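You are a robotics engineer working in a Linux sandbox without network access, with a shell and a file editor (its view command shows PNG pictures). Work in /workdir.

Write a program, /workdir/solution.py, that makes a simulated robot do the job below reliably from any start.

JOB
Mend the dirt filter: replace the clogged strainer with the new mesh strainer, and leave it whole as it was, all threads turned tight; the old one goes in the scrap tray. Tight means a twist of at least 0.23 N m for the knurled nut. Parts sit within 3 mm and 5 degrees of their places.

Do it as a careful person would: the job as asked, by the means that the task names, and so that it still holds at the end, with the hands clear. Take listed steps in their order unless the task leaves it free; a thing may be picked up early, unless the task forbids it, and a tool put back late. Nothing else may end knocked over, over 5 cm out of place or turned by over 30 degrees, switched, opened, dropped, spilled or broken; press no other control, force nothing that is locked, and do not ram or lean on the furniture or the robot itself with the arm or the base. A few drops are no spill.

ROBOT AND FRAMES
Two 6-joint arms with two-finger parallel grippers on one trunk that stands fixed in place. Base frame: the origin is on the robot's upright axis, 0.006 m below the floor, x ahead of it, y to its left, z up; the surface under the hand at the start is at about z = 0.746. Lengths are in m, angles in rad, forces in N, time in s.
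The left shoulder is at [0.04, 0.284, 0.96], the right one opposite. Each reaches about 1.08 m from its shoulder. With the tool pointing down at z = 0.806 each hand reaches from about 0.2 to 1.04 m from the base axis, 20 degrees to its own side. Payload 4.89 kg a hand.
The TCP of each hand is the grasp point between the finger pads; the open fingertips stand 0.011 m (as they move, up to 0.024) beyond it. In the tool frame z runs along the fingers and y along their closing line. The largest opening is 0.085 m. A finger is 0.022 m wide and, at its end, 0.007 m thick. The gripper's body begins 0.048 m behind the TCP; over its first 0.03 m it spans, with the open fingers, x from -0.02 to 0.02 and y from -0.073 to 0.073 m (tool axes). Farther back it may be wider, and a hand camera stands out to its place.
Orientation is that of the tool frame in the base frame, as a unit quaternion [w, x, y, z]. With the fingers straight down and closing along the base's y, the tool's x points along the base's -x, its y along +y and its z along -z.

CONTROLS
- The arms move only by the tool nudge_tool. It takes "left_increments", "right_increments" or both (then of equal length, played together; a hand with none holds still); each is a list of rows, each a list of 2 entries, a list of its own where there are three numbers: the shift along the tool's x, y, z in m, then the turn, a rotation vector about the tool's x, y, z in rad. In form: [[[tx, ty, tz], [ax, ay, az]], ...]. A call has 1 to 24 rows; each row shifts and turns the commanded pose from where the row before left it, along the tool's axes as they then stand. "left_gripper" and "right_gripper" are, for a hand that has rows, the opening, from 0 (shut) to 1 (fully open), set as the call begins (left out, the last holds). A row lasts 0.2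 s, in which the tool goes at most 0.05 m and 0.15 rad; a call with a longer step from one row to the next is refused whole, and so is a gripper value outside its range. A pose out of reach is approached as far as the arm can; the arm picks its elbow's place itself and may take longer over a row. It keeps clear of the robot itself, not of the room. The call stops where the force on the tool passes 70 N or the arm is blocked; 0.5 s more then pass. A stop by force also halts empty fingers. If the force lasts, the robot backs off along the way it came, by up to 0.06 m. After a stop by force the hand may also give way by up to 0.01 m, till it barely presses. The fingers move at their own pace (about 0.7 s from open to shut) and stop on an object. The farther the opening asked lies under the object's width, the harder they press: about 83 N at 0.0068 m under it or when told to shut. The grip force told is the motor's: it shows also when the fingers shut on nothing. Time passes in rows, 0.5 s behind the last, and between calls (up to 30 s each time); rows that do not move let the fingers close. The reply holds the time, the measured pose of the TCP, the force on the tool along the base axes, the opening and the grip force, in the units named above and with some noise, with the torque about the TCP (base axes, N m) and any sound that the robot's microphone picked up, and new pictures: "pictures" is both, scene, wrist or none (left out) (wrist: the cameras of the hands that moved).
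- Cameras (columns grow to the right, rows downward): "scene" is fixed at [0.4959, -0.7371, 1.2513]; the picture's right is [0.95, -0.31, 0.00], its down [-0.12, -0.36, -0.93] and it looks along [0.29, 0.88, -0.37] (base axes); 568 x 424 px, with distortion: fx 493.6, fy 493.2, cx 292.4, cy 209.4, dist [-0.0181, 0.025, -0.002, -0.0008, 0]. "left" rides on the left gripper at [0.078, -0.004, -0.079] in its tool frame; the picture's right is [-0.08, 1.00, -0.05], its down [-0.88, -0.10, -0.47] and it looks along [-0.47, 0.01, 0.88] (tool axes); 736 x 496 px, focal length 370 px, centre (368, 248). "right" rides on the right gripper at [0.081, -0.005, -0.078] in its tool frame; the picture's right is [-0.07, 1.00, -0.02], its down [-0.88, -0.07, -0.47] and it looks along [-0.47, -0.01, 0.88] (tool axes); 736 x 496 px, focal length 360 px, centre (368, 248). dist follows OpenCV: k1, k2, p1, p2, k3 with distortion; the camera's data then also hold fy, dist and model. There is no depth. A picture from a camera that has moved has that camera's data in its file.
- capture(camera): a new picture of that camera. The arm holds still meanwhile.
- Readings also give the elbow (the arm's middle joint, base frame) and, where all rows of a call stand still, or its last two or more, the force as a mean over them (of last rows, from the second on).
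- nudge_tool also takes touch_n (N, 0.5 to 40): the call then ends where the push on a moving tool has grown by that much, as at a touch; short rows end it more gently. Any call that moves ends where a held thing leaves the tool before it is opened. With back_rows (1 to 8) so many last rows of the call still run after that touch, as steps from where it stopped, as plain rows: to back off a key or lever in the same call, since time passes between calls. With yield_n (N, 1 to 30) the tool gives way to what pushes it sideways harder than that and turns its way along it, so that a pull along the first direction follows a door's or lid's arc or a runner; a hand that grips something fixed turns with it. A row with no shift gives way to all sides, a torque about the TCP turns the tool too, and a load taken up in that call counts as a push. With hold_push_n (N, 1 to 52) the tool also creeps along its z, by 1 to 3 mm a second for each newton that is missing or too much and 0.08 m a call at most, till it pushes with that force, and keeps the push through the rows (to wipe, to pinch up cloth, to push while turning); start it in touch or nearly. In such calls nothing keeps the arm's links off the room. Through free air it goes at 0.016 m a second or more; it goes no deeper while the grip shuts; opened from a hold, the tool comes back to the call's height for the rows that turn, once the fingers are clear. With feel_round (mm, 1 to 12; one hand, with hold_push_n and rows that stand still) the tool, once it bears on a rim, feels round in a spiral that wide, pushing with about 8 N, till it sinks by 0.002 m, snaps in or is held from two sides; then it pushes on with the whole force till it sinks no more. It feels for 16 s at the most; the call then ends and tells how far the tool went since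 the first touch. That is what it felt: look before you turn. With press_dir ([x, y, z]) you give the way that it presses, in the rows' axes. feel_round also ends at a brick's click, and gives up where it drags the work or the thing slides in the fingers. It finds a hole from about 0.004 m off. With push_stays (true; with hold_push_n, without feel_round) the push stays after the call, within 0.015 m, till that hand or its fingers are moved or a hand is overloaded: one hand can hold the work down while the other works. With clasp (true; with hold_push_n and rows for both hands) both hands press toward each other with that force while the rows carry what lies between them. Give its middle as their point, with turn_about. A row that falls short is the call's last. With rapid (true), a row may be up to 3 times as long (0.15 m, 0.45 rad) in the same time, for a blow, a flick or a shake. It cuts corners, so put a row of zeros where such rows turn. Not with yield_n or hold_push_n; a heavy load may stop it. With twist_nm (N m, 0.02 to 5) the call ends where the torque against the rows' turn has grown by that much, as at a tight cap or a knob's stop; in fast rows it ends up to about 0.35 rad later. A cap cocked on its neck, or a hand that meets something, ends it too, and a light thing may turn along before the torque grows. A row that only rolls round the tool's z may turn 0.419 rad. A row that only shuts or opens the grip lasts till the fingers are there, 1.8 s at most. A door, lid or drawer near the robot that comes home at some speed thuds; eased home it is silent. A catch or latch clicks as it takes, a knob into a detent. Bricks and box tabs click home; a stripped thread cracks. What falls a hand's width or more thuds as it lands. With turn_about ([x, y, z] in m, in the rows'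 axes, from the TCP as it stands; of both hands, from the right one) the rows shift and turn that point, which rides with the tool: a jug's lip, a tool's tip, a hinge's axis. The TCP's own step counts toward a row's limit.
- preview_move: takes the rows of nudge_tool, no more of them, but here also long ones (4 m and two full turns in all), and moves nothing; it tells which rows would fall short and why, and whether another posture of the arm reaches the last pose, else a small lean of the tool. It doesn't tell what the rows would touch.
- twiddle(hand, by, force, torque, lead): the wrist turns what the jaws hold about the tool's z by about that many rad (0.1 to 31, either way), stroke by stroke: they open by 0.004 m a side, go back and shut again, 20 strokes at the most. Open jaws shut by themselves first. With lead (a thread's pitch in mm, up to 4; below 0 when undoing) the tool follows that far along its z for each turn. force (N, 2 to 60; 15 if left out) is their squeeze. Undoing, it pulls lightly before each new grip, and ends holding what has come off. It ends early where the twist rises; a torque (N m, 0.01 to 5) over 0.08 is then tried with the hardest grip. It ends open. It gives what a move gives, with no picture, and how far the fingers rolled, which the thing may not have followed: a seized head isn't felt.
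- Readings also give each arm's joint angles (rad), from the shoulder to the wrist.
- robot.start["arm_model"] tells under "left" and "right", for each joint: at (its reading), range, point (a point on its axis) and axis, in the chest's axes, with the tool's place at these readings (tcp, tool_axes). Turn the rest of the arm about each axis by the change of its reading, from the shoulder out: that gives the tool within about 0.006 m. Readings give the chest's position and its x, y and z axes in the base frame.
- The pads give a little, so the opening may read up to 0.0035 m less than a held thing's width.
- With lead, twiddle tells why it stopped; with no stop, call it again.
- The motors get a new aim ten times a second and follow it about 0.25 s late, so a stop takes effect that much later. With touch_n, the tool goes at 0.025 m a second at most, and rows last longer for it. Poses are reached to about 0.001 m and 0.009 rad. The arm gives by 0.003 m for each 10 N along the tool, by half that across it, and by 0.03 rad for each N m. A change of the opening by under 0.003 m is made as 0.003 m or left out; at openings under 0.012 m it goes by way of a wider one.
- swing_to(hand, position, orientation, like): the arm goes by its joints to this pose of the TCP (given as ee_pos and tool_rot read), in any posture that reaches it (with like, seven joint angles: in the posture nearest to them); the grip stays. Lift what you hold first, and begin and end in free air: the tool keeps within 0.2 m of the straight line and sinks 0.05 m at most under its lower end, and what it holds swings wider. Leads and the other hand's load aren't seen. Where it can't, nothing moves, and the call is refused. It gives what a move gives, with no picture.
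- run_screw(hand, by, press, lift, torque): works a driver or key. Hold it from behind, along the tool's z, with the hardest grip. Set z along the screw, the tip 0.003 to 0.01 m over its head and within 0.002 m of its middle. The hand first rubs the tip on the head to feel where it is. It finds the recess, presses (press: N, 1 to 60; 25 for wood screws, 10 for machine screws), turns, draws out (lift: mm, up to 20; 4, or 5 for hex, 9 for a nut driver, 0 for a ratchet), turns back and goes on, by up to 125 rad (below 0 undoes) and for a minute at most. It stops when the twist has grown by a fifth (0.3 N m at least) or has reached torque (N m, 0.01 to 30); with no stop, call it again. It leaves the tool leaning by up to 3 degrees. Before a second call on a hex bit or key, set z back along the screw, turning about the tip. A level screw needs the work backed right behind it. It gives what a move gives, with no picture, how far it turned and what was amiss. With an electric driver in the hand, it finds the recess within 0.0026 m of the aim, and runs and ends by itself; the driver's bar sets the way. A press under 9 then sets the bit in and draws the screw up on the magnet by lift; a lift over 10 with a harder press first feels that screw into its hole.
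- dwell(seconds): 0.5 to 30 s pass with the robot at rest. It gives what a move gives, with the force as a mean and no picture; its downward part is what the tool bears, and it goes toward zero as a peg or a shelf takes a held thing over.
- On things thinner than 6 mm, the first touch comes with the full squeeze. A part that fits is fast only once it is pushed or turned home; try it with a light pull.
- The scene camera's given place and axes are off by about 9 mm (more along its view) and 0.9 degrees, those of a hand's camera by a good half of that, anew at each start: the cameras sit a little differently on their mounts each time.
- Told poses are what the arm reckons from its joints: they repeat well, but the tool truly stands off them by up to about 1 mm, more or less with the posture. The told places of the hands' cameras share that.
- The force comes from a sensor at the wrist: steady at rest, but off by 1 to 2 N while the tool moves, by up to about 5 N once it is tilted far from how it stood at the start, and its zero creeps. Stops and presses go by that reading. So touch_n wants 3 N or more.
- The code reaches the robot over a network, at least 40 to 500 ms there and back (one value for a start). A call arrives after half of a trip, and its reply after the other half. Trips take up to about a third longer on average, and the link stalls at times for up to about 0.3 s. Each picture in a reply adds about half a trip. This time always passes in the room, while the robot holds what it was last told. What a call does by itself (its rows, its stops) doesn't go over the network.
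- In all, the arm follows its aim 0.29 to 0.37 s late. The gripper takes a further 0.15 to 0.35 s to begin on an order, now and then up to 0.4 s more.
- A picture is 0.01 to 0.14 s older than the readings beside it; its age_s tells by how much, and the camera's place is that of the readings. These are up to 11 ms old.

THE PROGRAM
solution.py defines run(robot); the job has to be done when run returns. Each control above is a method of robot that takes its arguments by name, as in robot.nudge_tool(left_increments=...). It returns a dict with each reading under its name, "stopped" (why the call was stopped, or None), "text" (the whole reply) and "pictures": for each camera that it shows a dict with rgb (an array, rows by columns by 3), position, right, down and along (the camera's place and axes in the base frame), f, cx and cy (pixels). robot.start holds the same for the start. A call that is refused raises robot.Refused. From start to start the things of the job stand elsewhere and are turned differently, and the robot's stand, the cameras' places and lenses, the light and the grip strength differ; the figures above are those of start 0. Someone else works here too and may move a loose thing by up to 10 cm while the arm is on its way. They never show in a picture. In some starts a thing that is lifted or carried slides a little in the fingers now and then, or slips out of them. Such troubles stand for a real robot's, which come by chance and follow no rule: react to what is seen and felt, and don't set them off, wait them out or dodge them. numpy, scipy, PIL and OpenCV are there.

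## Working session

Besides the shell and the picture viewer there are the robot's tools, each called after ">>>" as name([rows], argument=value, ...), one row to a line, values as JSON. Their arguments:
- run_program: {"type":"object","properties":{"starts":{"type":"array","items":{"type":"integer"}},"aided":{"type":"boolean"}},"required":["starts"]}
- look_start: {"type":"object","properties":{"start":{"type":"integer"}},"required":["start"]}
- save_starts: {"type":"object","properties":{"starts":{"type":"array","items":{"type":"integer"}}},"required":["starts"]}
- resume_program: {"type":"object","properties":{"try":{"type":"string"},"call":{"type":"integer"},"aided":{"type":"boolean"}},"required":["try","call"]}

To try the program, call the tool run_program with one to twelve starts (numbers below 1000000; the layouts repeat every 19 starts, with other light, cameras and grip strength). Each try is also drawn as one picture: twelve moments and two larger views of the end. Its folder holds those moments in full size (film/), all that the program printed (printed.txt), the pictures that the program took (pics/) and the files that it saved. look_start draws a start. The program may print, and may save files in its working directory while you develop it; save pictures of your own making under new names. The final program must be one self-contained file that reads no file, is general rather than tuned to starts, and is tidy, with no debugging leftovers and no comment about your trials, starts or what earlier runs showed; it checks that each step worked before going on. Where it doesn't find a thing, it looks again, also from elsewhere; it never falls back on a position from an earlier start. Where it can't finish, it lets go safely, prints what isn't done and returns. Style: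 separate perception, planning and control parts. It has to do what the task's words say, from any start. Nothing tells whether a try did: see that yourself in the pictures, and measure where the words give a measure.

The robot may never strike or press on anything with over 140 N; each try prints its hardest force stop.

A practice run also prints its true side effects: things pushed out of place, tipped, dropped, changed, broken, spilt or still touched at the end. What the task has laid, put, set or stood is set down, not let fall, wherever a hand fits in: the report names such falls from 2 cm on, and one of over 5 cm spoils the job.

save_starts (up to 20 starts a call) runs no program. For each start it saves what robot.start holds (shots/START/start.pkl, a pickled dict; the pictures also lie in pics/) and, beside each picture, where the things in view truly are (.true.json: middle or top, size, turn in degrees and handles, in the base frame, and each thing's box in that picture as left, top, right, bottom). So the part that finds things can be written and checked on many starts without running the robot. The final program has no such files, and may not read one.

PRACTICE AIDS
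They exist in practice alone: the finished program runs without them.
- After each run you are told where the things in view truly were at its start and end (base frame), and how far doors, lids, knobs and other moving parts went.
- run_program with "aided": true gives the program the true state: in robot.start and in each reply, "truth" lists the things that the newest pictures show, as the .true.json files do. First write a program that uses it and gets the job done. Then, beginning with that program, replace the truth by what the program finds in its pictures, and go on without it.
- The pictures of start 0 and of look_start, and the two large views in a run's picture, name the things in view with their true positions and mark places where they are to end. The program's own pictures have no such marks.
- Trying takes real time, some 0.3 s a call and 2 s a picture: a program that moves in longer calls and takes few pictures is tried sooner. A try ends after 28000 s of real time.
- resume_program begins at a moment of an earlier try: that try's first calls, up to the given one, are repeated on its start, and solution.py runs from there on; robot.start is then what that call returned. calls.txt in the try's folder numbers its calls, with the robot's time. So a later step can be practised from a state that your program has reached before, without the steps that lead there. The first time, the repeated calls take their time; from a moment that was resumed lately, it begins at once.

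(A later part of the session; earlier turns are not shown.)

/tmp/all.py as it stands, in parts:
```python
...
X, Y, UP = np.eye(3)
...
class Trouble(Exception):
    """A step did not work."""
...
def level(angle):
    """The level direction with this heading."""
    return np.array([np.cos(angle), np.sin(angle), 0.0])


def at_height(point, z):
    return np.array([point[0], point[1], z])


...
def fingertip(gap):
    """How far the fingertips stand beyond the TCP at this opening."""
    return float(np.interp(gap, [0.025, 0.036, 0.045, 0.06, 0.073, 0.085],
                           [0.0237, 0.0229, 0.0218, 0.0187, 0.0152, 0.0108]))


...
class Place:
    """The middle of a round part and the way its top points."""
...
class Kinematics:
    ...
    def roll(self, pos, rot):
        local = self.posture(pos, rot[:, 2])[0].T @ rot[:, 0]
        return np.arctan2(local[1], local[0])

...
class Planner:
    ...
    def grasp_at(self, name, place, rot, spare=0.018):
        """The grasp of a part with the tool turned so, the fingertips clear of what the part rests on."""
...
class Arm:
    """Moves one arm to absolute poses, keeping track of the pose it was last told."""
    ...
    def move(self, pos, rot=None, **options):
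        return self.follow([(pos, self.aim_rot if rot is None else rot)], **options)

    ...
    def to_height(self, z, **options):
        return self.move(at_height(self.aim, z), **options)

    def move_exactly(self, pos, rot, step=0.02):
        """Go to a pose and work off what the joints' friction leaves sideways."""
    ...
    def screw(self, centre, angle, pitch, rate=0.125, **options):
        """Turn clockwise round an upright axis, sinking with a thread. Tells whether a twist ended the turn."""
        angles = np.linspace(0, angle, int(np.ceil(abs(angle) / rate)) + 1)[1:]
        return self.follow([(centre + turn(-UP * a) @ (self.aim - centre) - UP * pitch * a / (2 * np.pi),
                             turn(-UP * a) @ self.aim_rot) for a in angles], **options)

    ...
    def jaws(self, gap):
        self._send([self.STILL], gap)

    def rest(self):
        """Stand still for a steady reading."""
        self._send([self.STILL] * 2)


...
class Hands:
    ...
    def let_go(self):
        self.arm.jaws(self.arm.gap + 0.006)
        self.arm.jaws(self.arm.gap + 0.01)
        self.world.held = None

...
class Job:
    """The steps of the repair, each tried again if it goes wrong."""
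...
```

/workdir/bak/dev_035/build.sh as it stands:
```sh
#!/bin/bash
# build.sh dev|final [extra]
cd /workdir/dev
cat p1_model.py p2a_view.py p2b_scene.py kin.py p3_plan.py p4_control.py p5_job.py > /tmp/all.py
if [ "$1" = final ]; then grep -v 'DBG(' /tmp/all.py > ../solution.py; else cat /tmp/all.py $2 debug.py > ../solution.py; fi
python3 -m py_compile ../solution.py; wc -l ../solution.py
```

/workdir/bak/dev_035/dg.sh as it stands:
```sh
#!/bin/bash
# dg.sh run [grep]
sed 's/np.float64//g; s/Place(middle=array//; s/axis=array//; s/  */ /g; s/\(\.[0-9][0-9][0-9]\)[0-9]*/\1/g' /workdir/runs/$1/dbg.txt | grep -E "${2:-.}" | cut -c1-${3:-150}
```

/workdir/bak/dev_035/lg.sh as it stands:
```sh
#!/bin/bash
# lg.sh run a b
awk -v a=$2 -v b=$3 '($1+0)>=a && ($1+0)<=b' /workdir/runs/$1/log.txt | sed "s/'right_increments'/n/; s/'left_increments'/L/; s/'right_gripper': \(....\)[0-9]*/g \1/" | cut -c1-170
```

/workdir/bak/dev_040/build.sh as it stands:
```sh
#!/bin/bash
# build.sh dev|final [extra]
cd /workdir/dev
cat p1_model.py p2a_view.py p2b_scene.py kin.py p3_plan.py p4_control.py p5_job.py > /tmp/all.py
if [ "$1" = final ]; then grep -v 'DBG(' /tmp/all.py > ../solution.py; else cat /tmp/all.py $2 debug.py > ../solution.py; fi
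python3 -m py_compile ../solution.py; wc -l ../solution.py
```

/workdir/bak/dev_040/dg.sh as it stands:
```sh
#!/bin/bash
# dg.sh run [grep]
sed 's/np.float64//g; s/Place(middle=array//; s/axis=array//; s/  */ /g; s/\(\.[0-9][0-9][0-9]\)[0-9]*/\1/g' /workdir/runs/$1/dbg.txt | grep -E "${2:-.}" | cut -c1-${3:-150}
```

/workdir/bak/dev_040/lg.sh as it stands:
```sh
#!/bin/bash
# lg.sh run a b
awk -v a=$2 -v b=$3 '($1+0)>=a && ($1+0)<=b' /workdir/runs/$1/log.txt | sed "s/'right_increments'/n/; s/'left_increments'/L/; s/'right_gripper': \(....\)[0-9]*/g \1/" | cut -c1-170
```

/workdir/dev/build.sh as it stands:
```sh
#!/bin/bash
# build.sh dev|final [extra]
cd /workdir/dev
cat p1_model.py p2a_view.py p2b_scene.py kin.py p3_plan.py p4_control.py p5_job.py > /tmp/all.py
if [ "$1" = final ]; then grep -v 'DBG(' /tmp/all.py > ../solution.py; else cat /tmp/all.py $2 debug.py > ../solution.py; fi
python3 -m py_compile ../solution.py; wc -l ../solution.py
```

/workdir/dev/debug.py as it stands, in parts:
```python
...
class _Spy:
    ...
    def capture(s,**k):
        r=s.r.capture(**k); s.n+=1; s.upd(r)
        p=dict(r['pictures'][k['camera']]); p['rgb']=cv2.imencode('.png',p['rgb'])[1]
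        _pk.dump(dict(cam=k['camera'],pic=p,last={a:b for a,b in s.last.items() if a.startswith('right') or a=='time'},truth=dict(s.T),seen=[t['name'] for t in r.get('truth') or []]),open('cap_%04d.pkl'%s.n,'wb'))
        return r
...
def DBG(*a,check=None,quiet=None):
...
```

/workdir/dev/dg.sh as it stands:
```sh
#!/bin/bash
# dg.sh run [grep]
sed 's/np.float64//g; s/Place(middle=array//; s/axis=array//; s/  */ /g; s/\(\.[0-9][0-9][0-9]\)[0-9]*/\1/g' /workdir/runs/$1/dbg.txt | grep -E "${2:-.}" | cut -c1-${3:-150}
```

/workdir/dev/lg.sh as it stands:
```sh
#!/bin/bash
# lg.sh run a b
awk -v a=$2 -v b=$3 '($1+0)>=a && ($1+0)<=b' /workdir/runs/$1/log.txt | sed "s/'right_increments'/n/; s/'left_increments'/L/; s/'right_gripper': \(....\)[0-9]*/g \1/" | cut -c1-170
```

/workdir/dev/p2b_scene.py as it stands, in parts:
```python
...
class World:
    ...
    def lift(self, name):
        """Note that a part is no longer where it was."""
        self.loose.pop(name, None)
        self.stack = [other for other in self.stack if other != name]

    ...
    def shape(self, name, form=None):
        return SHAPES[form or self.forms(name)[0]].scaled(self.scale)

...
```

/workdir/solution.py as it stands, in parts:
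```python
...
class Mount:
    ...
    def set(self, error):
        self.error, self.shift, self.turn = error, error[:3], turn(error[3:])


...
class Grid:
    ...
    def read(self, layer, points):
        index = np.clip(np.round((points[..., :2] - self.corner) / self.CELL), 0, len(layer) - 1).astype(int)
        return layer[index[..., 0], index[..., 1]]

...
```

View /workdir/runs/041_start70/film.png

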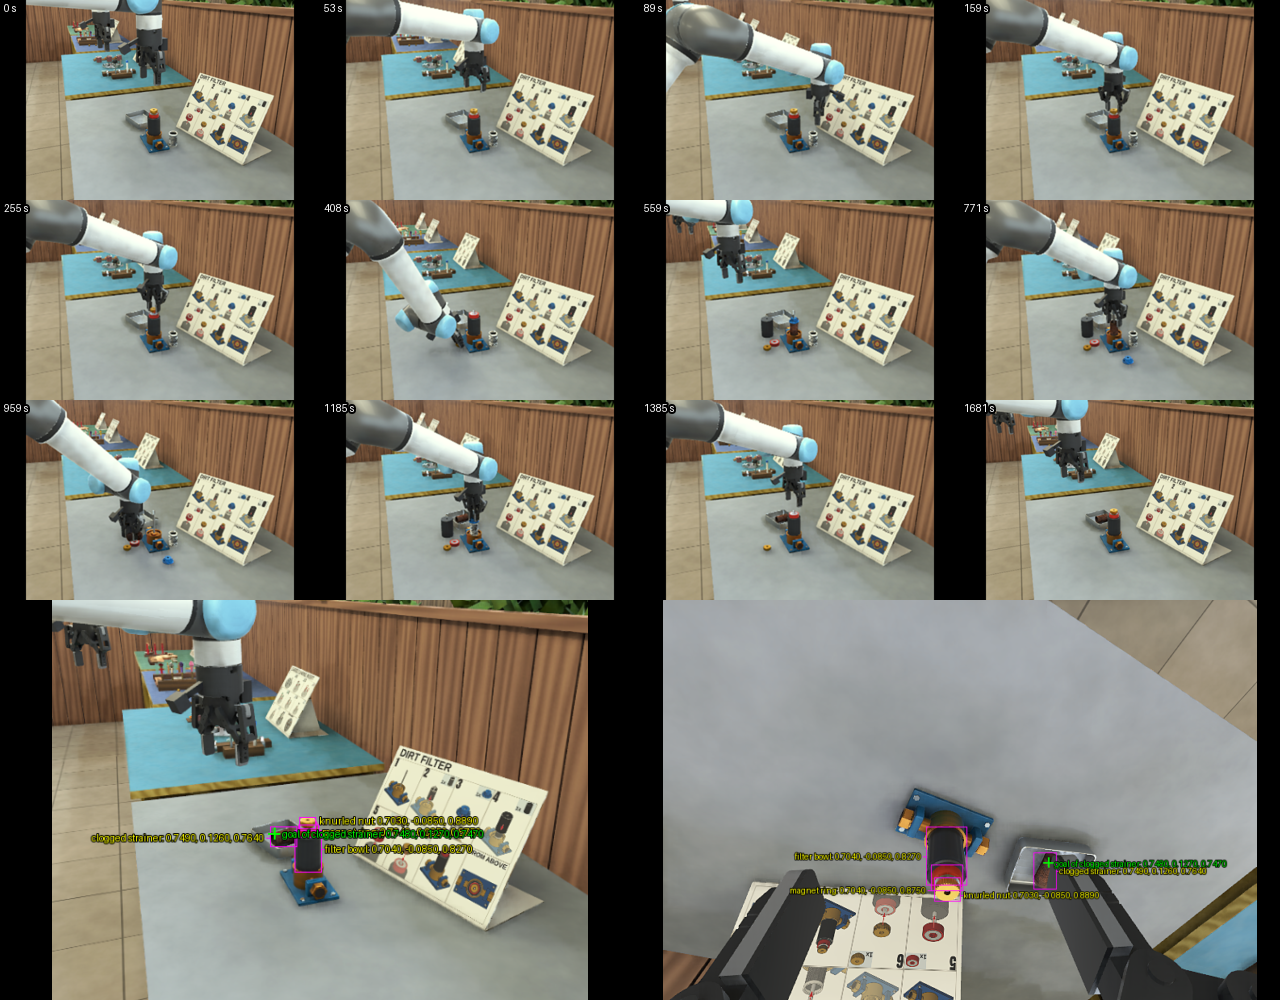

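```bash
cd /workdir/dev; cat > x_ring.py <<'EOF'

_take_off=Job.take_off
_done=[]
def _forced(s,name):
    if name=='ring' and not _done:
        _done.append(1)
        w,arm=s.world,s.arm
        b=w.loose['bowl']; ring=w.shape('ring')
        g=s.planner.grasp_at('ring',Place(b.middle+(w.shape('bowl').half-ring.half)*UP,UP),arm.aim_rot)
        arm.move(g.pos,g.rot,gap=g.gap); arm.jaws(g.width-0.005)
        d=SPY.rng.uniform(0.005,0.022)*level(SPY.rng.uniform(0,6.28))
        arm.move(g.pos+0.003*UP); arm.move(g.pos+0.003*UP+d); arm.move(g.pos+d); s.hands.let_go(); arm.to_height(arm.aim[2]+0.04)
        DBG('DROP forced ring shift',d)
        w.lift('bowl'); raise Trouble('forced')
    _take_off(s,name)
Job.take_off=_forced
EOF
./build.sh dev x_ring.py
```

```text
2138 ../solution.py
```

>>> run_program(starts=[74,75,76,77], aided=true)

```text
start 74: the program ran to its end; ended at 1436 s after 654 calls; force stops 0; side effects: none; picture: runs/042_start74/film.png
truly, at the start (base frame, m): mesh strainer middle [0.535, -0.091, 0.77], turned 75.0 degrees; filter bowl middle [0.665, -0.118, 0.827], turned -96.0 degrees; magnet ring middle [0.665, -0.118, 0.876], turned -96.0 degrees; knurled nut middle [0.665, -0.118, 0.891], turned -96.0 degrees; scrap tray top [0.697, 0.092, 0.744], turned -112.0 degrees; scrap tray middle [0.697, 0.092, 0.754], turned -112.0 degrees
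truly, at the end (base frame, m): mesh strainer middle [0.666, -0.118, 0.815], turned 75.0 degrees; filter bowl middle [0.666, -0.118, 0.827], turned -96.0 degrees; magnet ring middle [0.666, -0.118, 0.876], turned -95.0 degrees; knurled nut middle [0.665, -0.118, 0.891], turned 129.0 degrees; clogged strainer middle [0.698, 0.088, 0.774], turned -96.0 degrees; scrap tray top [0.697, 0.092, 0.744], turned -112.0 degrees
Trouble: forced.
The nut is on its seat and bore 0.61 N m.
The filter is mended.

start 75: the program ran to its end; ended at 1263 s after 641 calls; force stops 0; side effects: none; picture: runs/042_start75/film.png
truly, at the start (base frame, m): mesh strainer middle [0.9, -0.186, 0.774], turned 71.0 degrees; filter bowl middle [0.842, -0.059, 0.833], turned -100.0 degrees; magnet ring middle [0.842, -0.059, 0.884], turned -100.0 degrees; knurled nut middle [0.842, -0.059, 0.9], turned 151.0 degrees; scrap tray top [0.863, 0.177, 0.746], turned -109.0 degrees; scrap tray middle [0.863, 0.177, 0.758], turned -109.0 degrees
truly, at the end (base frame, m): mesh strainer middle [0.842, -0.06, 0.82], turned 70.0 degrees; filter bowl middle [0.841, -0.059, 0.833], turned -100.0 degrees; magnet ring middle [0.842, -0.059, 0.884], turned -69.0 degrees; knurled nut middle [0.842, -0.059, 0.899], turned 85.0 degrees; clogged strainer middle [0.862, 0.179, 0.778], turned -84.0 degrees; scrap tray top [0.863, 0.177, 0.746], turned -109.0 degrees
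Trouble: forced.
The nut is on its seat and bore 0.49 N m.
The filter is mended.

start 76: the program ran to its end; ended at 1740 s after 813 calls; force stops 0; side effects: none; picture: runs/042_start76/film.png
truly, at the start (base frame, m): mesh strainer middle [0.69, -0.218, 0.778], turned 155.0 degrees; filter bowl middle [0.774, 0.0, 0.837], turned -81.0 degrees; magnet ring middle [0.774, 0.0, 0.89], turned -81.0 degrees; knurled nut middle [0.774, 0.0, 0.906], turned -81.0 degrees; scrap tray top [0.757, 0.212, 0.75], turned -71.0 degrees
truly, at the end (base frame, m): mesh strainer middle [0.774, 0.0, 0.825], turned 156.0 degrees; filter bowl middle [0.774, 0.0, 0.837], turned -80.0 degrees; magnet ring middle [0.774, 0.0, 0.89], turned -84.0 degrees; knurled nut middle [0.774, 0.0, 0.906], turned 127.0 degrees; clogged strainer middle [0.758, 0.211, 0.782], turned -82.0 degrees; scrap tray top [0.757, 0.212, 0.75], turned -71.0 degrees
Trouble: forced.
Trouble: the part slipped out of the fingers.
Trouble: the insert was not as it had been seen.
Trouble: the part slipped out of the fingers.
The nut is on its seat and bore 0.60 N m.
The filter is mended.

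start 77: the program ran to its end; ended at 1366 s after 665 calls; force stops 0; side effects: none; picture: runs/042_start77/film.png
truly, at the start (base frame, m): mesh strainer middle [0.626, -0.214, 0.77], turned -94.0 degrees; filter bowl middle [0.794, -0.01, 0.826], turned -96.0 degrees; magnet ring middle [0.794, -0.01, 0.875], turned -96.0 degrees; knurled nut middle [0.794, -0.01, 0.891], turned -96.0 degrees; scrap tray top [0.833, 0.205, 0.743], turned -82.0 degrees
truly, at the end (base frame, m): mesh strainer middle [0.794, -0.01, 0.814], turned -94.0 degrees; filter bowl middle [0.793, -0.01, 0.826], turned -96.0 degrees; magnet ring middle [0.794, -0.01, 0.875], turned -95.0 degrees; knurled nut middle [0.794, -0.01, 0.891], turned -31.0 degrees; clogged strainer middle [0.835, 0.202, 0.774], turned -96.0 degrees; scrap tray top [0.833, 0.205, 0.743], turned -82.0 degrees
Trouble: forced.
The nut is on its seat and bore 0.60 N m.
The filter is mended.
```

```bash
cd /workdir/dev; for s in 74 75 76 77; do echo == $s; ./dg.sh 042_start$s 'DROP|TROUBLE|JUMP|search (b|r|i|o)|closer (b|r|i)|hold (ring|bowl)|missed|set down (ring|bowl)|!!|tighten|CPU|END|SLID' 260 | head -50; done
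```

```text
== 74
[44 83s] CPU 23.63 rss MB 335
[110 284s] JUMP knurled nut since 71 [0.665, -0.118, 0.891] -> [0.665, -0.118, 0.896] 0
[143 370s] SLID nut [-3.3 -0. 2.2] 2.529 0.86 ERR [-4.3 0. -2.3] tilt 3/0
[173 434s] hold bowl [ 0.2 0.1 26.4] 0.79 seen [-1.399 -0.148 1.426 ] -4.337e-19 0.056 53.2 ERR [-0.6 -0.7 6.5] tilt 0/0
[181 451s] set down bowl [0.631 0.718 0.246] ([ 0.524, -0.198, 0.789]), ([-0.001, -0.000, 1. ]))
[192 468s] DROP forced ring shift [0.005 0.005 0. ]
[192 468s] TROUBLE forced
[209 501s] search bowl with ring ([ 0.528, -0.191, 0.787]), ([0.041, 0.000, 0.999])) 0.710 ERR [2.7 5.1 5.6] tilt 2/0
[209 501s] CPU 28.54 rss MB 335
[219 555s] closer bowl ([ 0.524, -0.196, 0.782]), ([0., 0., 1.])) 0.937 ERR [-1.1 0.3 0.3] tilt 0/0
[235 578s] hold ring [ 0.1 0.4 17.9] 0.97 seen [-1.017 -0.116 1.362] 8.674e-19 0.041 50.8 ERR [-0.7 0.3 -0.5] tilt 0/0
[242 591s] set down ring [ 0.578 0.553 -0.180] ([ 0.604, -0.273, 0.747]), ([-0.001, -0.001, 1. ]))
[256 620s] closer ring ([ 0.604, -0.272 , 0.747]), ([0., 0., 1.])) 0.969 ERR [-1.4 0. 0.1] tilt 0/0
[463 1001s] hold bowl [ 0.4 0.3 32.7] 0.73 seen [-1.8 -0.2 1.5] 8.674e-19 0.056 52.6 ERR [-1.4 -0.8 0.3] tilt 0/0
[512 1093s] hold ring [ 0.4 -0.3 17.9] 0.94 seen [-1.5 0. 2. ] 8.674e-19 0.041 52.5 ERR [-1. 0.7 0.1] tilt 0/0
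[563 1191s] SLID nut [-0.656 0. -0.371] 3.181e-14 0.904 ERR [-0.2 -0.3 -0.4] tilt 0/1
[637 1399s] tighten 81.6 [(0.23), (-0.16), (-0.19), (-0.08), (0.33), (0.33), (0.38), (0.49), (0.57), (0.35), (0.69), (0.35), (0.8)]
[654 1436s] END cpu 75.58 rss MB 335
== 75
[113 255s] JUMP knurled nut since 70 [0.842, -0.059, 0.9] -> [0.841, -0.06, 0.906] 0
[148 324s] hold bowl [ 0.4 -0.2 24.5] 1.0 seen [-0.02 -0.001 0.025] 0 0.058 19.8 ERR [-0.7 0.1 7.7] tilt 0/0
[156 340s] set down bowl [0.929 0.263 0.183] ([ 0.691, -0.129, 0.794]), ([0., 0., 1.]))
[167 356s] DROP forced ring shift [ 0.009 -0.009 0. ]
[167 356s] TROUBLE forced
[184 388s] search bowl with ring ([ 0.703, -0.137, 0.794]), ([-0.011, -0.010, 0.999])) 0.688 ERR [11.4 -8.2 7.2] tilt 1/0
[184 388s] CPU 37.31 rss MB 334
[194 442s] closer bowl ([ 0.692, -0.129, 0.787]), ([0., 0., 1.])) 0.939 ERR [ 0.2 -0.2 0.4] tilt 0/0
[211 465s] hold ring [ 0.4 -0.2 17.8] 0.9 seen [-0.271 0.022 0.346] -4.337e-19 0.043 19.8 ERR [ 0.1 -0.4 0.6] tilt 0/0
[218 478s] set down ring [ 0.385 0.550 -0.067] ([ 0.756, -0.219, 0.750]), ([-0.002, 0.000, 1. ]))
[232 508s] closer ring ([ 0.757 , -0.219, 0.750]), ([0., 0., 1.])) 0.995 ERR [-0. -0.3 0.8] tilt 0/0
[433 863s] hold bowl [-0.2 -0.1 33.1] 0.88 seen [-0.418 -0.001 0.382] -4.337e-19 0.058 19.4 ERR [-0.3 -0.1 0.4] tilt 0/0
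[486 955s] hold ring [-0.6 0.1 17.6] 0.86 seen [-0.363 0.002 0.456] -4.337e-19 0.043 20.5 ERR [0. 0. 0.8] tilt 0/0
[537 1047s] SLID nut [-0.493 0. -0.076] 1.272e-14 0.875 ERR [-0.2 -0.4 0.8] tilt 0/0
[540 1050s] SLID nut [-0.376 0. -0.258] 4.97e-17 0.900 ERR [-0.1 -0.5 1.7] tilt 0/0
[624 1229s] tighten 30.1 [(0.33), (0.41), (0.46), (0.5), (0.51), (0.45), (0.42), (0.41), (0.39), (0.35), (0.3), (0.3), (0.26), (0.22), (0.17), (0.14), (0.11), (0.05), (0.11), (0.23), (0.36), (0.48), (0.45), (0.47), (0.41), (0.42), (0.39), (0.33), (0.3), (0.29)
[641 1263s] END cpu 66.04 rss MB 334
== 76
[121 287s] JUMP knurled nut since 71 [0.774, 0.0, 0.906] -> [0.774, 0.0, 0.913] 0
[156 360s] hold bowl [-0.1 -0.1 25. ] 0.91 seen [-0.304 -0.080 0.339] 0 0.058 19.7 ERR [-0.2 -0.2 8.6] tilt 0/0
[164 377s] set down bowl [-0.657 0.455 -0.036] ([ 0.653, -0.115, 0.798]), ([-0.000, -0.000, 1. ]))
[175 396s] DROP forced ring shift [-0.011 -0.015 0. ]
[175 396s] TROUBLE forced
[192 429s] search bowl with ring ([ 0.642, -0.130, 0.797]), ([-0.026, 0.008, 0.999])) 0.614 ERR [-10.6 -16.1 7.2] tilt 2/0
[192 429s] CPU 27.76 rss MB 333
[202 482s] closer bowl ([ 0.652, -0.115 , 0.791]), ([0., 0., 1.])) 0.935 ERR [-0.1 -1. 1.1] tilt 0/0
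[220 508s] hold ring [ 0.2 -0.3 17.1] 0.91 seen [-0.494 -0.027 0.625] 0 0.043 18.9 ERR [-0.1 0. 0.5] tilt 0/0
[222 513s] !! call [0.587, -0.204, 0.791] stopped in row 9 (right hand): the held thing left the tool; the commanded pose is now the None []
[222 513s] TROUBLE the part slipped out of the fingers
[242 554s] search ring ([ 0.589, -0.202, 0.753]), ([0., 0., 1.])) 0.911 ERR [-0.8 -0.3 0.8] tilt 0/0
[252 580s] closer ring ([ 0.589, -0.202, 0.753]), ([0., 0., 1.])) 0.959 ERR [-0.1 -0.7 0.8] tilt 0/0
[362 790s] SLID new strainer [ 0.8 -0. -2.2] 2.787e-17 0.827 ERR [-1. 0. 3.2] tilt 0/0
[403 886s] JUMP swirl insert since 400 [0.793, -0.166, 0.757] -> [0.71, -0.189, 0.757] 0
[413 902s] search insert ([ 0.71 , -0.189, 0.758 ]), ([0., 0., 1.])) 0.960 ERR [-0. -0.3 1. ] tilt 0/0
[423 929s] closer insert ([ 0.710, -0.189, 0.758 ]), ([0.003, 0.015, 0.999])) 0.942 ERR [ 0.4 -0.7 1. ] tilt 1/0
[423 929s] TROUBLE the insert was not as it had been seen
[493 1052s] hold bowl [-0.5 -0.3 32.9] 0.86 seen [-2. -0.2 1.6] -2.168e-19 0.058 19.2 ERR [-0.1 -0.2 1.1] tilt 0/0
[500 1064s] SLID bowl [ 1.262 0. -0.655] 6.362e-15 0.990 ERR [-1.5 -1. 1.2] tilt 0/0
[540 1142s] hold ring [-0.4 -0.3 18. ] 0.93 seen [-0.641 0.013 0.836] 3.253e-19 0.043 19.2 ERR [0.1 0.4 0.8] tilt 0/0
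[544 1151s] SLID ring [ 0.5 -0. 3.8] 1.272e-14 0.897 ERR [-0.2 0.4 1.2] tilt 0/0 TRUESLIDE [ 0.1 -0.2 4.2]
[588 1236s] !! call [0.721, -0.002, 0.946] stopped in row 23 (right hand): the held thing left the tool; the commanded pose is now th thud []
[588 1236s] TROUBLE the part slipped out of the fingers
[641 1347s] in hand nut [-1.005 -0. 0.946] 2.702e-14 0.895 ERR [1. 0.3 2.3] tilt 90/90 TRUESLIDE [-0.3 -0.9 0.3]
[796 1703s] tighten 34 [(0.43), (0.48), (0.6), (0.57), (0.54), (0.51), (0.49), (0.44), (0.41), (0.36), (0.26), (0.26), (0.23), (0.13), (0.11), (0.34), (0.47), (0.64), (0.7)]
[813 1740s] END cpu 74.06 rss MB 333
== 77
[113 254s] JUMP knurled nut since 71 [0.794, -0.01, 0.891] -> [0.794, -0.01, 0.896] 0
[137 313s] SLID nut [-1.212 -0. 1.341] 2.31 0.850 ERR [-0.4 0.8 -0.7] tilt 2/0
[169 376s] hold bowl [ 0.4 -0.1 25.6] 0.86 seen [-0.683 -0.173 0.725] 0 0.056 39.4 ERR [ 0.8 -1.2 7.5] tilt 0/0
[177 392s] set down bowl [-0.370 1.008 0.032] ([ 0.659, -0.105, 0.789]), ([0.001, 0.000, 1. ]))
[188 409s] DROP forced ring shift [-0.002 -0.012 0. ]
[188 409s] TROUBLE forced
[205 441s] search bowl with ring ([ 0.658, -0.113, 0.788]), ([-0.021, -0.055, 0.998])) 0.719 ERR [ 0.4 -9.7 6.1] tilt 3/0
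[205 441s] CPU 30 rss MB 334
[215 495s] closer bowl ([ 0.658, -0.104, 0.782]), ([0., 0., 1.])) 0.959 ERR [ 0.9 -0.7 0.2] tilt 0/0
[233 520s] hold ring [-0.1 0.1 18.7] 0.92 seen [-0.297 -0.018 0.378] 2.168e-19 0.042 46.5 ERR [ 0.6 -0.6 0.5] tilt 0/0
[240 532s] set down ring [-0.422 0.207 -0.294] ([ 0.724, -0.190, 0.747 ]), ([-0.000, -0.001, 1. ]))
[254 561s] closer ring ([ 0.723, -0.190, 0.746]), ([0., 0., 1.])) 0.993 ERR [ 0.8 -0.3 -0.1] tilt 0/0
[461 930s] hold bowl [ 0.1 0.3 32.6] 0.96 seen [-0.685 -0.056 0.609] -8.674e-19 0.056 39.6 ERR [ 0.5 -0.8 0.2] tilt 0/0
[514 1023s] hold ring [ 0. 0.1 18.8] 0.92 seen [-0.708 -0.034 0.88 ] 8.674e-19 0.042 39.2 ERR [ 0.3 -0.8 -0.1] tilt 0/0
[570 1122s] in hand nut [-0.660 0. 0.271] 1.908e-14 0.902 ERR [ 1.4 -0.8 0.3] tilt 0/0 TRUESLIDE [-1.7 -1.4 0.3]
[648 1330s] tighten 93.3 [(0.43), (0.45), (0.63), (0.7), (0.45), (0.48), (0.62), (0.71)]
[665 1366s] END cpu 53.99 rss MB 334
```

```bash
cd /workdir/dev; ./lg.sh 042_start75 620 641; cat > x_e.py <<'EOF'

def run(robot):
    arm=Arm(robot,'right'); arm.rest(); SPY.capture(camera='right')
    c=np.array(SPY.T['knurled nut']['centre']); w=0.033
    z=c[2]-0.008+0.005+fingertip(w)
    arm.move(at_height(c,z+0.03),gap=w+0.014); arm.move_exactly(at_height(c,z),arm.aim_rot)
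    arm.rest(); print('zero',arm.torque)
    arm.jaws(w-0.011)
    for i in range(26):
        arm.screw(c,-0.02,0.0); t=[]
        for k in range(3):
            arm.rest(); t.append(arm.torque[2])
        if i%2==0: SPY.capture(camera='right')
        print(i,'roll %.1f'%np.degrees(arm.kin.roll(arm.pos,arm.rot)),np.array(t),arm.squeeze,SPY.T['knurled nut']['yaw'] if i%2==0 else '')
    arm.jaws(0.046)
EOF
./build.sh dev x_e.py
```

```text
620 t1224.8 p[0.8418, -0.0593, 0.921] f[-0.2, -0.9, 0.8] tz0.15 gap0.0331 31.6 {n: 1} off [-0.3 -0.7  0. ] [-3. -3. -7.] | 
621 t1225.9 p[0.8419, -0.0594, 0.9211] f[0.4, -0.7, 0.5] tz0.11 gap0.0327 31.2 {n: 1} off [-0.4 -0.6 -0.1] [-3. -3. -3.] | 
622 t1227.1 p[0.8419, -0.0594, 0.9212] f[-0.1, -0.7, 0.7] tz0.03 gap0.0327 30.9 {n: 1} off [-0.4 -0.6 -0.2] [-3. -3. -3.] | 
623 t1228.2 p[0.8419, -0.0594, 0.9213] f[-0.1, -0.7, 0.5] tz0.02 gap0.0327 30.3 {n: 1} off [-0.4 -0.6 -0.3] [ 3.  3. -5.] | 
624 t1229.4 p[0.8419, -0.0594, 0.9214] f[-0.2, -1.1, 0.4] tz0.22 gap0.0323 30.1 {n: 1} off [-0.4 -0.6 -0.4] [ 1.  2. -6.] | 
625 t1231.8 p[0.8419, -0.0594, 0.9213] f[0.1, -0.3, 0.4] tz-0.01 gap0.0388 0.0 {n: 1, g 0.45} off [-0.4 -0.6 -0.3] [ 2. -1. -4.] | 
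626 t1233.4 p[0.8419, -0.0594, 0.9213] f[0.1, -0.3, 0.5] tz0.0 gap0.0486 0.0 {n: 1, g 0.57} off [-0.4 -0.6 -0.3] [ 2. -1. -4.] | 
627 t1234.6 p[0.8416, -0.0606, 0.9421] f[0.7, 0.0, 0.1] tz-0.01 gap0.0486 0.0 {n: 1} off [-0.1  0.6  0.4] [ 1.  2. -4.] | 
628 t1237.6 p[0.8417, -0.0596, 0.9495] f[0.6, -0.2, -0.1] tz-0.02 gap0.0851 0.1 {n: 10, g 1.0} off [-0.2  0.1 -0.1] [ 1. -2. -0.] | 
629 t1238.9 p[0.8417, -0.0596, 0.9493] f[0.5, -0.5, -0.2] tz-0.01 gap0.0851 0.0 {n: 2} off [-0.2  0.1  0.1] [ 1. -2. -0.] | 
631 t1245.4 p[0.8417, -0.0597, 0.95] f[0.0, -0.2, -0.1] tz0.01 gap0.0851 0.2 {n: 24, g 1.0} off [-0.2  0.2 -0.6] [-0.  2. -1.] | 
632 t1246.9 p[0.8417, -0.0597, 0.9498] f[-0.3, -0.4, -0.1] tz0.0 gap0.0851 0.1 {n: 3, g 1.0} off [-0.2  0.2 -0.4] [-0.  2. -1.] | 
633 t1248.3 p[0.8417, -0.0597, 0.9497] f[-0.4, -0.4, 0.0] tz0.0 gap0.0851 0.0 {n: 2} off [-0.2  0.2 -0.3] [-0.  2. -1.] | 
635 t1250.8 p[0.8415, -0.0598, 0.9485] f[-0.1, 0.0, 0.1] tz-0.01 gap0.0156 0.0 {n: 1, g 0.18} off [-0.   0.3  0.1] [-0.  2. -1.] | 
636 t1251.9 p[0.8416, -0.0599, 0.9464] f[-0.1, -0.2, 0.3] tz0.0 gap0.0156 0.1 {n: 1} off [-0.1  0.4 -0.1] [-0.  2. -1.] | 
637 t1255.9 p[0.8416, -0.0599, 0.9322] f[0.3, -0.6, 1.2] tz0.01 gap0.0156 0.1 {'touch_n': 4, n: 24} off [-0.1  0.4  0. ] [-0.  2. -1.] | stopped in row 16 (right hand): t
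638 t1257.0 p[0.8417, -0.0599, 0.9418] f[0.5, 0.0, 0.0] tz-0.01 gap0.0156 0.0 {n: 1} off [-0.2  0.4  0.4] [-0.  2. -1.] | 
639 t1258.5 p[0.8417, -0.0599, 0.9419] f[0.5, 0.0, 0.3] tz0.0 gap0.0304 0.1 {n: 1, g 0.36} off [-0.2  0.4  0.3] [-0.  2. -1.] | 
640 t1259.7 p[0.8416, -0.0599, 0.9454] f[0.5, -0.2, 0.4] tz0.0 gap0.0304 0.0 {n: 1} off [-0.1  0.4 -0.7] [-0.  2. -1.] | 
641 t1263.0 p[0.6493, -0.1135, 1.0835] f[0.8, 0.0, 0.8] tz0.0 gap0.0851 0.1 {n: 12, g 1.0} off [-0.2 -0.4  0. ] [-1.  4. -1.] | 
2137 ../solution.py
```

>>> resume_program(try="042_start75", call=638, aided=true)

```text
start 75: the program ran to its end; ended at 1412 s after 125 calls; force stops 0; side effects: the hand isn't clear of df magnet; picture: runs/043_start75/film.png
truly, at the start (base frame, m): mesh strainer middle [0.9, -0.186, 0.774], turned 71.0 degrees; filter bowl middle [0.842, -0.059, 0.833], turned -100.0 degrees; magnet ring middle [0.842, -0.059, 0.884], turned -100.0 degrees; knurled nut middle [0.842, -0.059, 0.9], turned 151.0 degrees; scrap tray top [0.863, 0.177, 0.746], turned -109.0 degrees; scrap tray middle [0.863, 0.177, 0.758], turned -109.0 degrees
truly, at the end (base frame, m): mesh strainer middle [0.842, -0.06, 0.82], turned 70.0 degrees; filter bowl middle [0.841, -0.059, 0.833], turned -100.0 degrees; magnet ring middle [0.842, -0.059, 0.884], turned -69.0 degrees; knurled nut middle [0.842, -0.059, 0.899], turned 90.0 degrees; clogged strainer middle [0.862, 0.179, 0.778], turned -84.0 degrees; scrap tray top [0.863, 0.177, 0.746], turned -109.0 degrees; scrap tray middle [0.863, 0.177, 0.758], turned -109.0 degrees; leaflet middle [1.124, -0.177, 0.873], turned -102.0 degrees
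zero [0.06 0.08 0.  ]
0 roll -0.7 [-0.21 -0.22 -0.2 ] 33.4 85.0
1 roll -2.0 [-0.18 -0.24 -0.29] 33.6 
2 roll -3.3 [-0.36 -0.06  0.02] 33.7 86.0
3 roll -4.2 [-0.35 -0.17 -0.03] 34.0 
4 roll -5.6 [-0.14 -0.05 -0.19] 33.3 87.0
5 roll -6.5 [-0.21 -0.28 -0.06] 33.7 
6 roll -7.8 [-0.26 -0.21 -0.02] 33.8 88.0
7 roll -8.8 [-0.27 -0.16  0.02] 33.8 
8 roll -10.2 [-0.09 -0.01 -0.11] 34.1 88.0
9 roll -11.3 [-0.12 -0.04 -0.08] 33.4 
10 roll -12.3 [-0.1   0.01 -0.13] 33.7 89.0
11 roll -13.7 [-0.06 -0.04 -0.05] 33.6 
12 roll -14.7 [-0.03 -0.02  0.03] 34.3 89.0
13 roll -15.8 [-0.04  0.03 -0.16] 33.8 
14 roll -17.0 [-0.01  0.01 -0.01] 33.9 89.0
15 roll -18.3 [0.   0.03 0.12] 34.1 
16 roll -19.4 [-0.02  0.03  0.12] 33.4 89.0
17 roll -20.6 [ 0.02  0.08 -0.04] 34.0 
18 roll -21.9 [0.06 0.16 0.22] 34.1 89.0
19 roll -23.1 [0.06 0.13 0.07] 34.0 
20 roll -24.5 [0.04 0.23 0.28] 33.8 89.0
21 roll -25.2 [0.18 0.22 0.07] 33.7 
22 roll -26.4 [ 0.08 -0.06  0.21] 33.6 89.0
23 roll -27.6 [-0.11  0.06 -0.06] 34.2 
24 roll -28.5 [-0.12 -0.04 -0.14] 33.8 90.0
25 roll -29.8 [-0.28 -0.19  0.03] 33.4
```

```bash
cd /workdir/runs; grep -l 'roll' */printed.txt; cat 032_start21/printed.txt | cut -c1-150| head -50; cat 033_start0/printed.txt | cut -c1-150 | head -40; cd ../dev; ./dg.sh 042_start75 'stroke|tighten|thread|unscrew' 600
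```

```text
003_start0/printed.txt
004_start0/printed.txt
032_start21/printed.txt
033_start0/printed.txt
043_start75/printed.txt
0 roll 138.5 [0.19 0.13 0.27 0.26] 39.3 -102.0
1 roll 140.2 [0.42 0.45 0.23 0.14] 39.2 
2 roll 142.5 [0.49 0.25 0.19 0.09] 39.8 
3 roll 144.3 [0.48 0.14 0.33 0.06] 41.1 -104.0
4 roll 146.5 [0.23 0.18 0.03 0.29] 42.0 
5 roll 148.5 [ 0.23  0.29  0.04 -0.04] 42.6 
6 roll 150.5 [0.15 0.   0.04 0.27] 42.9 -105.0
7 roll 152.7 [0.09 0.1  0.13 0.08] 43.8 
8 roll 154.7 [ 0.12 -0.07  0.04  0.18] 43.1 
9 roll 156.8 [ 0.05 -0.04 -0.16 -0.04] 42.6 -105.0
10 roll 159.0 [ 0.1  -0.16 -0.17 -0.03] 41.9 
11 roll 160.9 [ 0.08  0.07 -0.24 -0.13] 40.6 
12 roll 163.4 [ 0.   -0.2  -0.34 -0.25] 39.3 -105.0
13 roll 165.2 [-0.1  -0.17 -0.13 -0.13] 36.9 
14 roll 166.8 [-0.05  0.03  0.08  0.08] 36.3 
15 roll 168.5 [0.14 0.31 0.04 0.02] 36.1 -105.0
16 roll 170.3 [0.28 0.28 0.22 0.43] 37.1 
17 roll 172.3 [0.29 0.25 0.28 0.1 ] 39.2 
18 roll 174.5 [0.27 0.34 0.35 0.09] 40.2 -106.0
19 roll 175.1 [0.19 0.28 0.09 0.32] 40.3 
20 roll 175.0 [0.37 0.21 0.02 0.33] 40.8 
21 roll 175.1 [0.2  0.06 0.24 0.34] 40.6 -106.0
-106.0
time: 1093.4
left_ee_pos: [0.42, 0.5799, 1.1603]
left_tool_rot: [-0.002, -0.245, 0.969, 0.001]
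left_force: [1.6, 0.0, 0.4]
left_mean force: [1.21, -0.22, 0.1]
left_torque: [-0.01, 0.24, -0.02]
left_finger_gap: 0.0851
left_grip_force: 0.1
left_joint angles: [-0.763, -0.283, 0.0, 1.766, 1.48, 1.574, -0.267]
left_elbow: [-0.021, 0.3329, 1.3681]
right_ee_pos: [0.6323, -0.0932, 0.9281]
right_tool_rot: [-0.006, 0.98, 0.197, -0.003]
right_force: [0.7, -0.6, -1.0]
right_mean force: [0.78, -0.45, -1.12]
right_torque: [0.07, 0.11, -0.02]
right_finger_gap: 0.0455
right_grip_force: 0.5
right_joint angles: [0.309, 0.468, 0.0, 1.548, 2.011, 1.559, 3.054]
right_elbow: [0.2409, -0.355, 1.3391]
chest position: [-0.0, -0.0001, 0.9597]
chest axes: [[1.0, 0.0, 0.0], [0.0, 1.0, 0.0], [0.0, 0.0, 1.0]]
0 roll 96.8 [0.3  0.23 0.22 0.22] 29.6 34.0
1 roll 98.4 [0.42 0.29 0.25 0.22] 29.9 
2 roll 100.7 [0.36 0.27 0.28 0.16] 30.4 
3 roll 102.8 [0.46 0.25 0.25 0.16] 31.8 31.0
4 roll 104.7 [0.46 0.28 0.24 0.14] 32.6 
5 roll 106.8 [0.31 0.21 0.19 0.11] 32.5 
6 roll 108.7 [0.28 0.2  0.16 0.12] 33.4 30.0
7 roll 110.9 [0.31 0.18 0.19 0.12] 33.6 
8 roll 112.9 [0.21 0.1  0.05 0.08] 33.6 
9 roll 114.9 [0.27 0.14 0.05 0.04] 33.1 30.0
10 roll 117.0 [ 0.17  0.08 -0.06 -0.01] 32.6 
11 roll 119.0 [ 0.13  0.06  0.   -0.05] 31.6 
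12 roll 121.3 [ 0.06 -0.03 -0.06 -0.07] 30.0 30.0
13 roll 123.5 [-0.11 -0.2  -0.11 -0.1 ] 28.4 
14 roll 125.0 [ 0.15 -0.01  0.05 -0.09] 27.1 
15 roll 126.8 [0.38 0.31 0.08 0.04] 26.9 30.0
16 roll 128.7 [0.63 0.4  0.19 0.41] 27.6 
17 roll 130.8 [0.55 0.26 0.29 0.39] 29.1 
18 roll 132.8 [0.24 0.19 0.22 0.31] 29.9 28.0
19 roll 134.9 [0.33 0.17 0.1  0.05] 30.7 
20 roll 136.8 [0.45 0.25 0.14 0.14] 31.8 
21 roll 139.1 [0.32 0.3  0.32 0.26] 32.6 27.0
27.0
time: 1118.1
left_ee_pos: [0.4201, 0.58, 1.1603]
left_tool_rot: [-0.001, -0.249, 0.969, 0.001]
left_force: [-0.3, 0.5, 0.3]
left_mean force: [-0.37, 0.47, 0.19]
left_torque: [-0.09, -0.08, 0.0]
left_finger_gap: 0.0853
left_grip_force: 0.0
left_joint angles: [-0.764, -0.284, 0.0, 1.768, 1.482, 1.573, -0.262]
left_elbow: [-0.0209, 0.3319, 1.3681]
right_ee_pos: [0.7737, 0.0006, 0.9238]
right_tool_rot: [0.001, 0.857, 0.516, -0.001]
right_force: [-0.7, 0.0, -0.3]
right_mean force: [-0.81, -0.07, -0.41]
right_torque: [0.01, -0.11, 0.01]
right_finger_gap: 0.046
right_grip_force: 0.0
[80 169s] unscrew 0.001 [ 0.4 -0.7 3.2] -0.01 0.033
[86 188s] unscrew 0.003 [-0.1 0.2 3.4] -0.02 0.032
[93 208s] unscrew 0.004 [0.4 0.3 2.3] -0.02 0.033
[102 231s] unscrew 0.005 [-3. -3.5 3. ] -0.04 0.033
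[111 254s] unscrew 0.007 [ 4.9 -0.1 2.3] -0.01 0.032
[548 1070s] thread 0.006 2.799 [-0.1 0. 0.1]
[555 1092s] stroke 4.7 False 2.8 [ 0.2 -0.8 0.4] -0.01
[561 1112s] stroke 3.7 False 2.8 [-0.2 0. -2.1] -0.02
[567 1134s] stroke 3.4 False 2.8 [-1.6 -0.4 -5.8] 0.01
[573 1155s] stroke 2.3 False 2.8 [-0.8 -0.1 0.3] -0.01
[579 1176s] stroke 2.4 True 0.489 [1.2 0. 0.9] -0.25
[624 1229s] tighten 30.1 [(0.33), (0.41), (0.46), (0.5), (0.51), (0.45), (0.42), (0.41), (0.39), (0.35), (0.3), (0.3), (0.26), (0.22), (0.17), (0.14), (0.11), (0.05), (0.11), (0.23), (0.36), (0.48), (0.45), (0.47), (0.41), (0.42), (0.39), (0.33), (0.3), (0.29), (0.25), (0.2), (0.18), (0.15), (0.11), (0.03), (0.02), (0.22)]
```

```bash
cd /workdir/dev; cat > x_e.py <<'EOF'

def run(robot):
    arm=Arm(robot,'right'); arm.rest(); SPY.capture(camera='right')
    c=np.array(SPY.T['knurled nut']['centre']); w=0.033
    z=c[2]-0.008+0.005+fingertip(w)
    arm.move(at_height(c,z+0.03),gap=w+0.014); arm.move_exactly(at_height(c,z),arm.aim_rot)
    arm.rest(); print('zero',arm.torque)
    arm.jaws(w-0.011)
    for i in range(45):
        arm.screw(c,-0.03,0.0); t=arm.torque[2]
        if i%3==0: SPY.capture(camera='right')
        print(i,'roll %.1f'%np.degrees(arm.kin.roll(arm.pos,arm.rot)),t,arm.squeeze,SPY.T['knurled nut']['yaw'] if i%3==0 else '')
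    for i in range(60):
        arm.screw(c,0.03,0.0); t=arm.torque[2]
        if i%2==0: SPY.capture(camera='right')
        print(i,'roll %.1f'%np.degrees(arm.kin.roll(arm.pos,arm.rot)),t,arm.squeeze,SPY.T['knurled nut']['yaw'] if i%2==0 else '')
    arm.jaws(0.046)
EOF
./build.sh dev x_e.py
```

```text
2139 ../solution.py
```

>>> resume_program(try="042_start75", call=638, aided=true)

```text
start 75: the program ran to its end; ended at 1414 s after 160 calls; force stops 0; side effects: the hand isn't clear of df magnet; picture: runs/044_start75/film.png
truly, at the start (base frame, m): mesh strainer middle [0.9, -0.186, 0.774], turned 71.0 degrees; filter bowl middle [0.842, -0.059, 0.833], turned -100.0 degrees; magnet ring middle [0.842, -0.059, 0.884], turned -100.0 degrees; knurled nut middle [0.842, -0.059, 0.9], turned 151.0 degrees; scrap tray top [0.863, 0.177, 0.746], turned -109.0 degrees; scrap tray middle [0.863, 0.177, 0.758], turned -109.0 degrees
truly, at the end (base frame, m): filter bowl middle [0.841, -0.059, 0.833], turned -100.0 degrees; magnet ring middle [0.842, -0.059, 0.884], turned -69.0 degrees; knurled nut middle [0.842, -0.059, 0.899], turned 83.0 degrees; clogged strainer middle [0.862, 0.179, 0.778], turned -84.0 degrees; scrap tray top [0.863, 0.177, 0.746], turned -109.0 degrees; scrap tray middle [0.863, 0.177, 0.758], turned -109.0 degrees; leaflet middle [1.124, -0.177, 0.873], turned -102.0 degrees
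.0 -0.11 33.7 
12 roll -22.3 0.0 33.9 86.0
13 roll -23.8 -0.18 33.3 
14 roll -25.0 -0.31 34.5 
15 roll -26.6 -0.4 33.5 87.0
16 roll -28.6 -0.4 33.3 
17 roll -30.2 -0.34 33.5 
18 roll -31.8 -0.27 34.1 91.0
19 roll -33.9 -0.19 33.8 
20 roll -36.0 -0.1 34.0 
21 roll -37.6 -0.06 33.4 97.0
22 roll -39.3 -0.01 33.6 
23 roll -41.0 -0.01 33.9 
24 roll -42.9 0.0 34.1 103.0
25 roll -44.6 -0.01 34.1 
26 roll -46.3 -0.02 34.0 
27 roll -48.1 -0.02 33.6 108.0
28 roll -49.7 -0.01 33.4 
29 roll -51.5 -0.02 33.9 
30 roll -53.3 -0.02 33.7 113.0
31 roll -54.8 -0.02 34.2 
32 roll -57.0 -0.02 33.4 
33 roll -58.4 -0.01 33.8 118.0
34 roll -59.9 0.0 33.4 
35 roll -61.6 -0.01 33.9 
36 roll -63.3 0.0 33.9 123.0
37 roll -65.1 -0.02 34.1 
38 roll -67.0 0.0 34.4 
39 roll -68.6 -0.02 33.7 128.0
40 roll -70.4 -0.03 33.9 
41 roll -72.1 -0.03 33.9 
42 roll -73.7 -0.03 33.8 134.0
43 roll -75.4 -0.01 33.4 
44 roll -77.5 -0.02 33.6 
0 roll -75.7 0.01 33.6 136.0
1 roll -74.2 0.02 33.9 
2 roll -72.1 0.02 33.9 132.0
3 roll -70.6 0.02 33.9 
4 roll -69.0 0.02 33.9 129.0
5 roll -67.4 0.03 34.1 
6 roll -65.7 0.03 33.7 126.0
7 roll -63.6 0.02 33.8 
8 roll -62.1 0.04 34.0 122.0
9 roll -60.3 0.02 34.2 
10 roll -58.6 0.01 33.2 118.0
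11 roll -56.7 0.01 34.1 
12 roll -55.1 0.01 33.2 115.0
13 roll -53.4 0.02 34.1 
14 roll -51.6 0.02 33.8 112.0
15 roll -50.0 0.02 33.5 
16 roll -48.1 0.02 33.4 108.0
17 roll -46.5 0.02 34.0 
18 roll -44.9 0.01 34.2 105.0
19 roll -43.1 0.02 33.6 
20 roll -41.1 0.02 33.8 101.0
21 roll -39.7 0.01 33.3 
22 roll -38.0 0.01 34.0 98.0
23 roll -36.2 0.01 33.7 
24 roll -34.8 0.07 33.6 95.0
25 roll -33.0 0.23 33.3 
26 roll -31.4 0.3 33.8 92.0
27 roll -29.7 0.34 33.8 
28 roll -28.2 0.4 33.6 90.0
29 roll -26.6 0.48 34.0 
30 roll -24.8 0.51 33.8 87.0
31 roll -23.4 0.51 33.8 
32 roll -21.8 0.58 34.3 85.0
33 roll -19.9 0.57 33.8 
34 roll -17.9 0.46 34.2 85.0
35 roll -16.3 0.36 33.3 
36 roll -14.5 0.42 33.4 85.0
37 roll -12.9 0.37 33.5 
38 roll -10.8 0.36 33.2 85.0
39 roll -9.2 0.32 34.0 
40 roll -7.1 0.28 33.7 84.0
41 roll -5.4 0.26 34.3 
42 roll -3.6 0.16 34.0 84.0
43 roll -2.3 0.19 33.4 
44 roll -0.2 0.14 33.7 84.0
45 roll 1.4 0.12 34.2 
46 roll 3.5 0.0 33.7 84.0
47 roll 4.9 0.19 33.5 
48 roll 6.5 0.34 33.4 84.0
49 roll 7.9 0.44 33.9 
50 roll 9.3 0.6 34.0 84.0
51 roll 11.3 0.53 33.5 
52 roll 13.0 0.47 34.2 84.0
53 roll 14.6 0.42 33.4 
54 roll 16.6 0.4 33.7 83.0
55 roll 18.2 0.37 33.7 
56 roll 20.1 0.36 34.0 83.0
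57 roll 21.8 0.33 33.9 
58 roll 23.4 0.28 33.4 83.0
59 roll 25.2 0.25 33.3
```

```bash
cd /workdir/dev; ./build.sh final; cat > lint.py <<'EOF'
import ast,re,sys
src=open('/workdir/solution.py').read(); t=ast.parse(src)
for i,l in enumerate(src.split('\n'),1):
    if len(l)>120: print('long',i,len(l))
    if l!=l.rstrip(): print('ws',i)
loads={n.id for n in ast.walk(t) if isinstance(n,ast.Name) and isinstance(n.ctx,ast.Load)}|{n.attr for n in ast.walk(t) if isinstance(n,ast.Attribute) and isinstance(n.ctx,ast.Load)}
for n in ast.walk(t):
    if isinstance(n,(ast.FunctionDef,ast.ClassDef)) and n.name not in loads and not n.name.startswith('__'): print('unused def',n.name)
    if isinstance(n,(ast.Import,ast.ImportFrom)):
        for a in n.names:
            if (a.asname or a.name) not in loads: print('unused import',a.name)
    if isinstance(n,ast.Attribute) and isinstance(n.ctx,ast.Store) and n.attr not in loads: print('unused attr',n.attr)
    if isinstance(n,ast.Name) and isinstance(n.ctx,ast.Store) and n.id not in loads and n.id!='_': print('unused name',n.id,n.lineno)
    if isinstance(n,ast.FunctionDef):
        l={m.id for m in ast.walk(n) if isinstance(m,ast.Name) and isinstance(m.ctx,ast.Load)}
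        for m in ast.walk(n):
            if isinstance(m,ast.Name) and isinstance(m.ctx,ast.Store) and m.id not in l and m.id!='_': print('unused local',n.name,m.id)
        for a in n.args.args:
            if a.arg not in l and a.arg not in('self','_','cls'): print('unused arg',n.name,a.arg)
        if n.end_lineno-n.lineno>34: print('long function',n.name,n.end_lineno-n.lineno)
import builtins
defs={n.name for n in ast.walk(t) if isinstance(n,(ast.FunctionDef,ast.ClassDef))}|{n.id for n in ast.walk(t) if isinstance(n,ast.Name) and isinstance(n.ctx,ast.Store)}|{n.arg for n in ast.walk(t) if isinstance(n,ast.arg)}|{(a.asname or a.name) for n in ast.walk(t) if isinstance(n,(ast.Import,ast.ImportFrom)) for a in n.names}|{n.name for n in ast.walk(t) if isinstance(n,ast.ExceptHandler)}
print('undefined',{n.id for n in ast.walk(t) if isinstance(n,ast.Name)}-defs-set(dir(builtins)))
print([l for l in src.split('\n') if '#' in l and '====' not in l])
EOF
python3 lint.py
```

```text
2025 ../solution.py
long 390 122
long function visible_edges 43
unused def run
unused arg tray_pose pos
undefined set()
['# Shapes', '# Heights on the filter above the table, at nominal size.', '# Perception', '# Planning', "    # How high above a part's foot the pads bear on it, and the fingertips end.", '        else:  # A strainer is held so that the palm stays clear of the rod.', '# Control', '# The job']
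```

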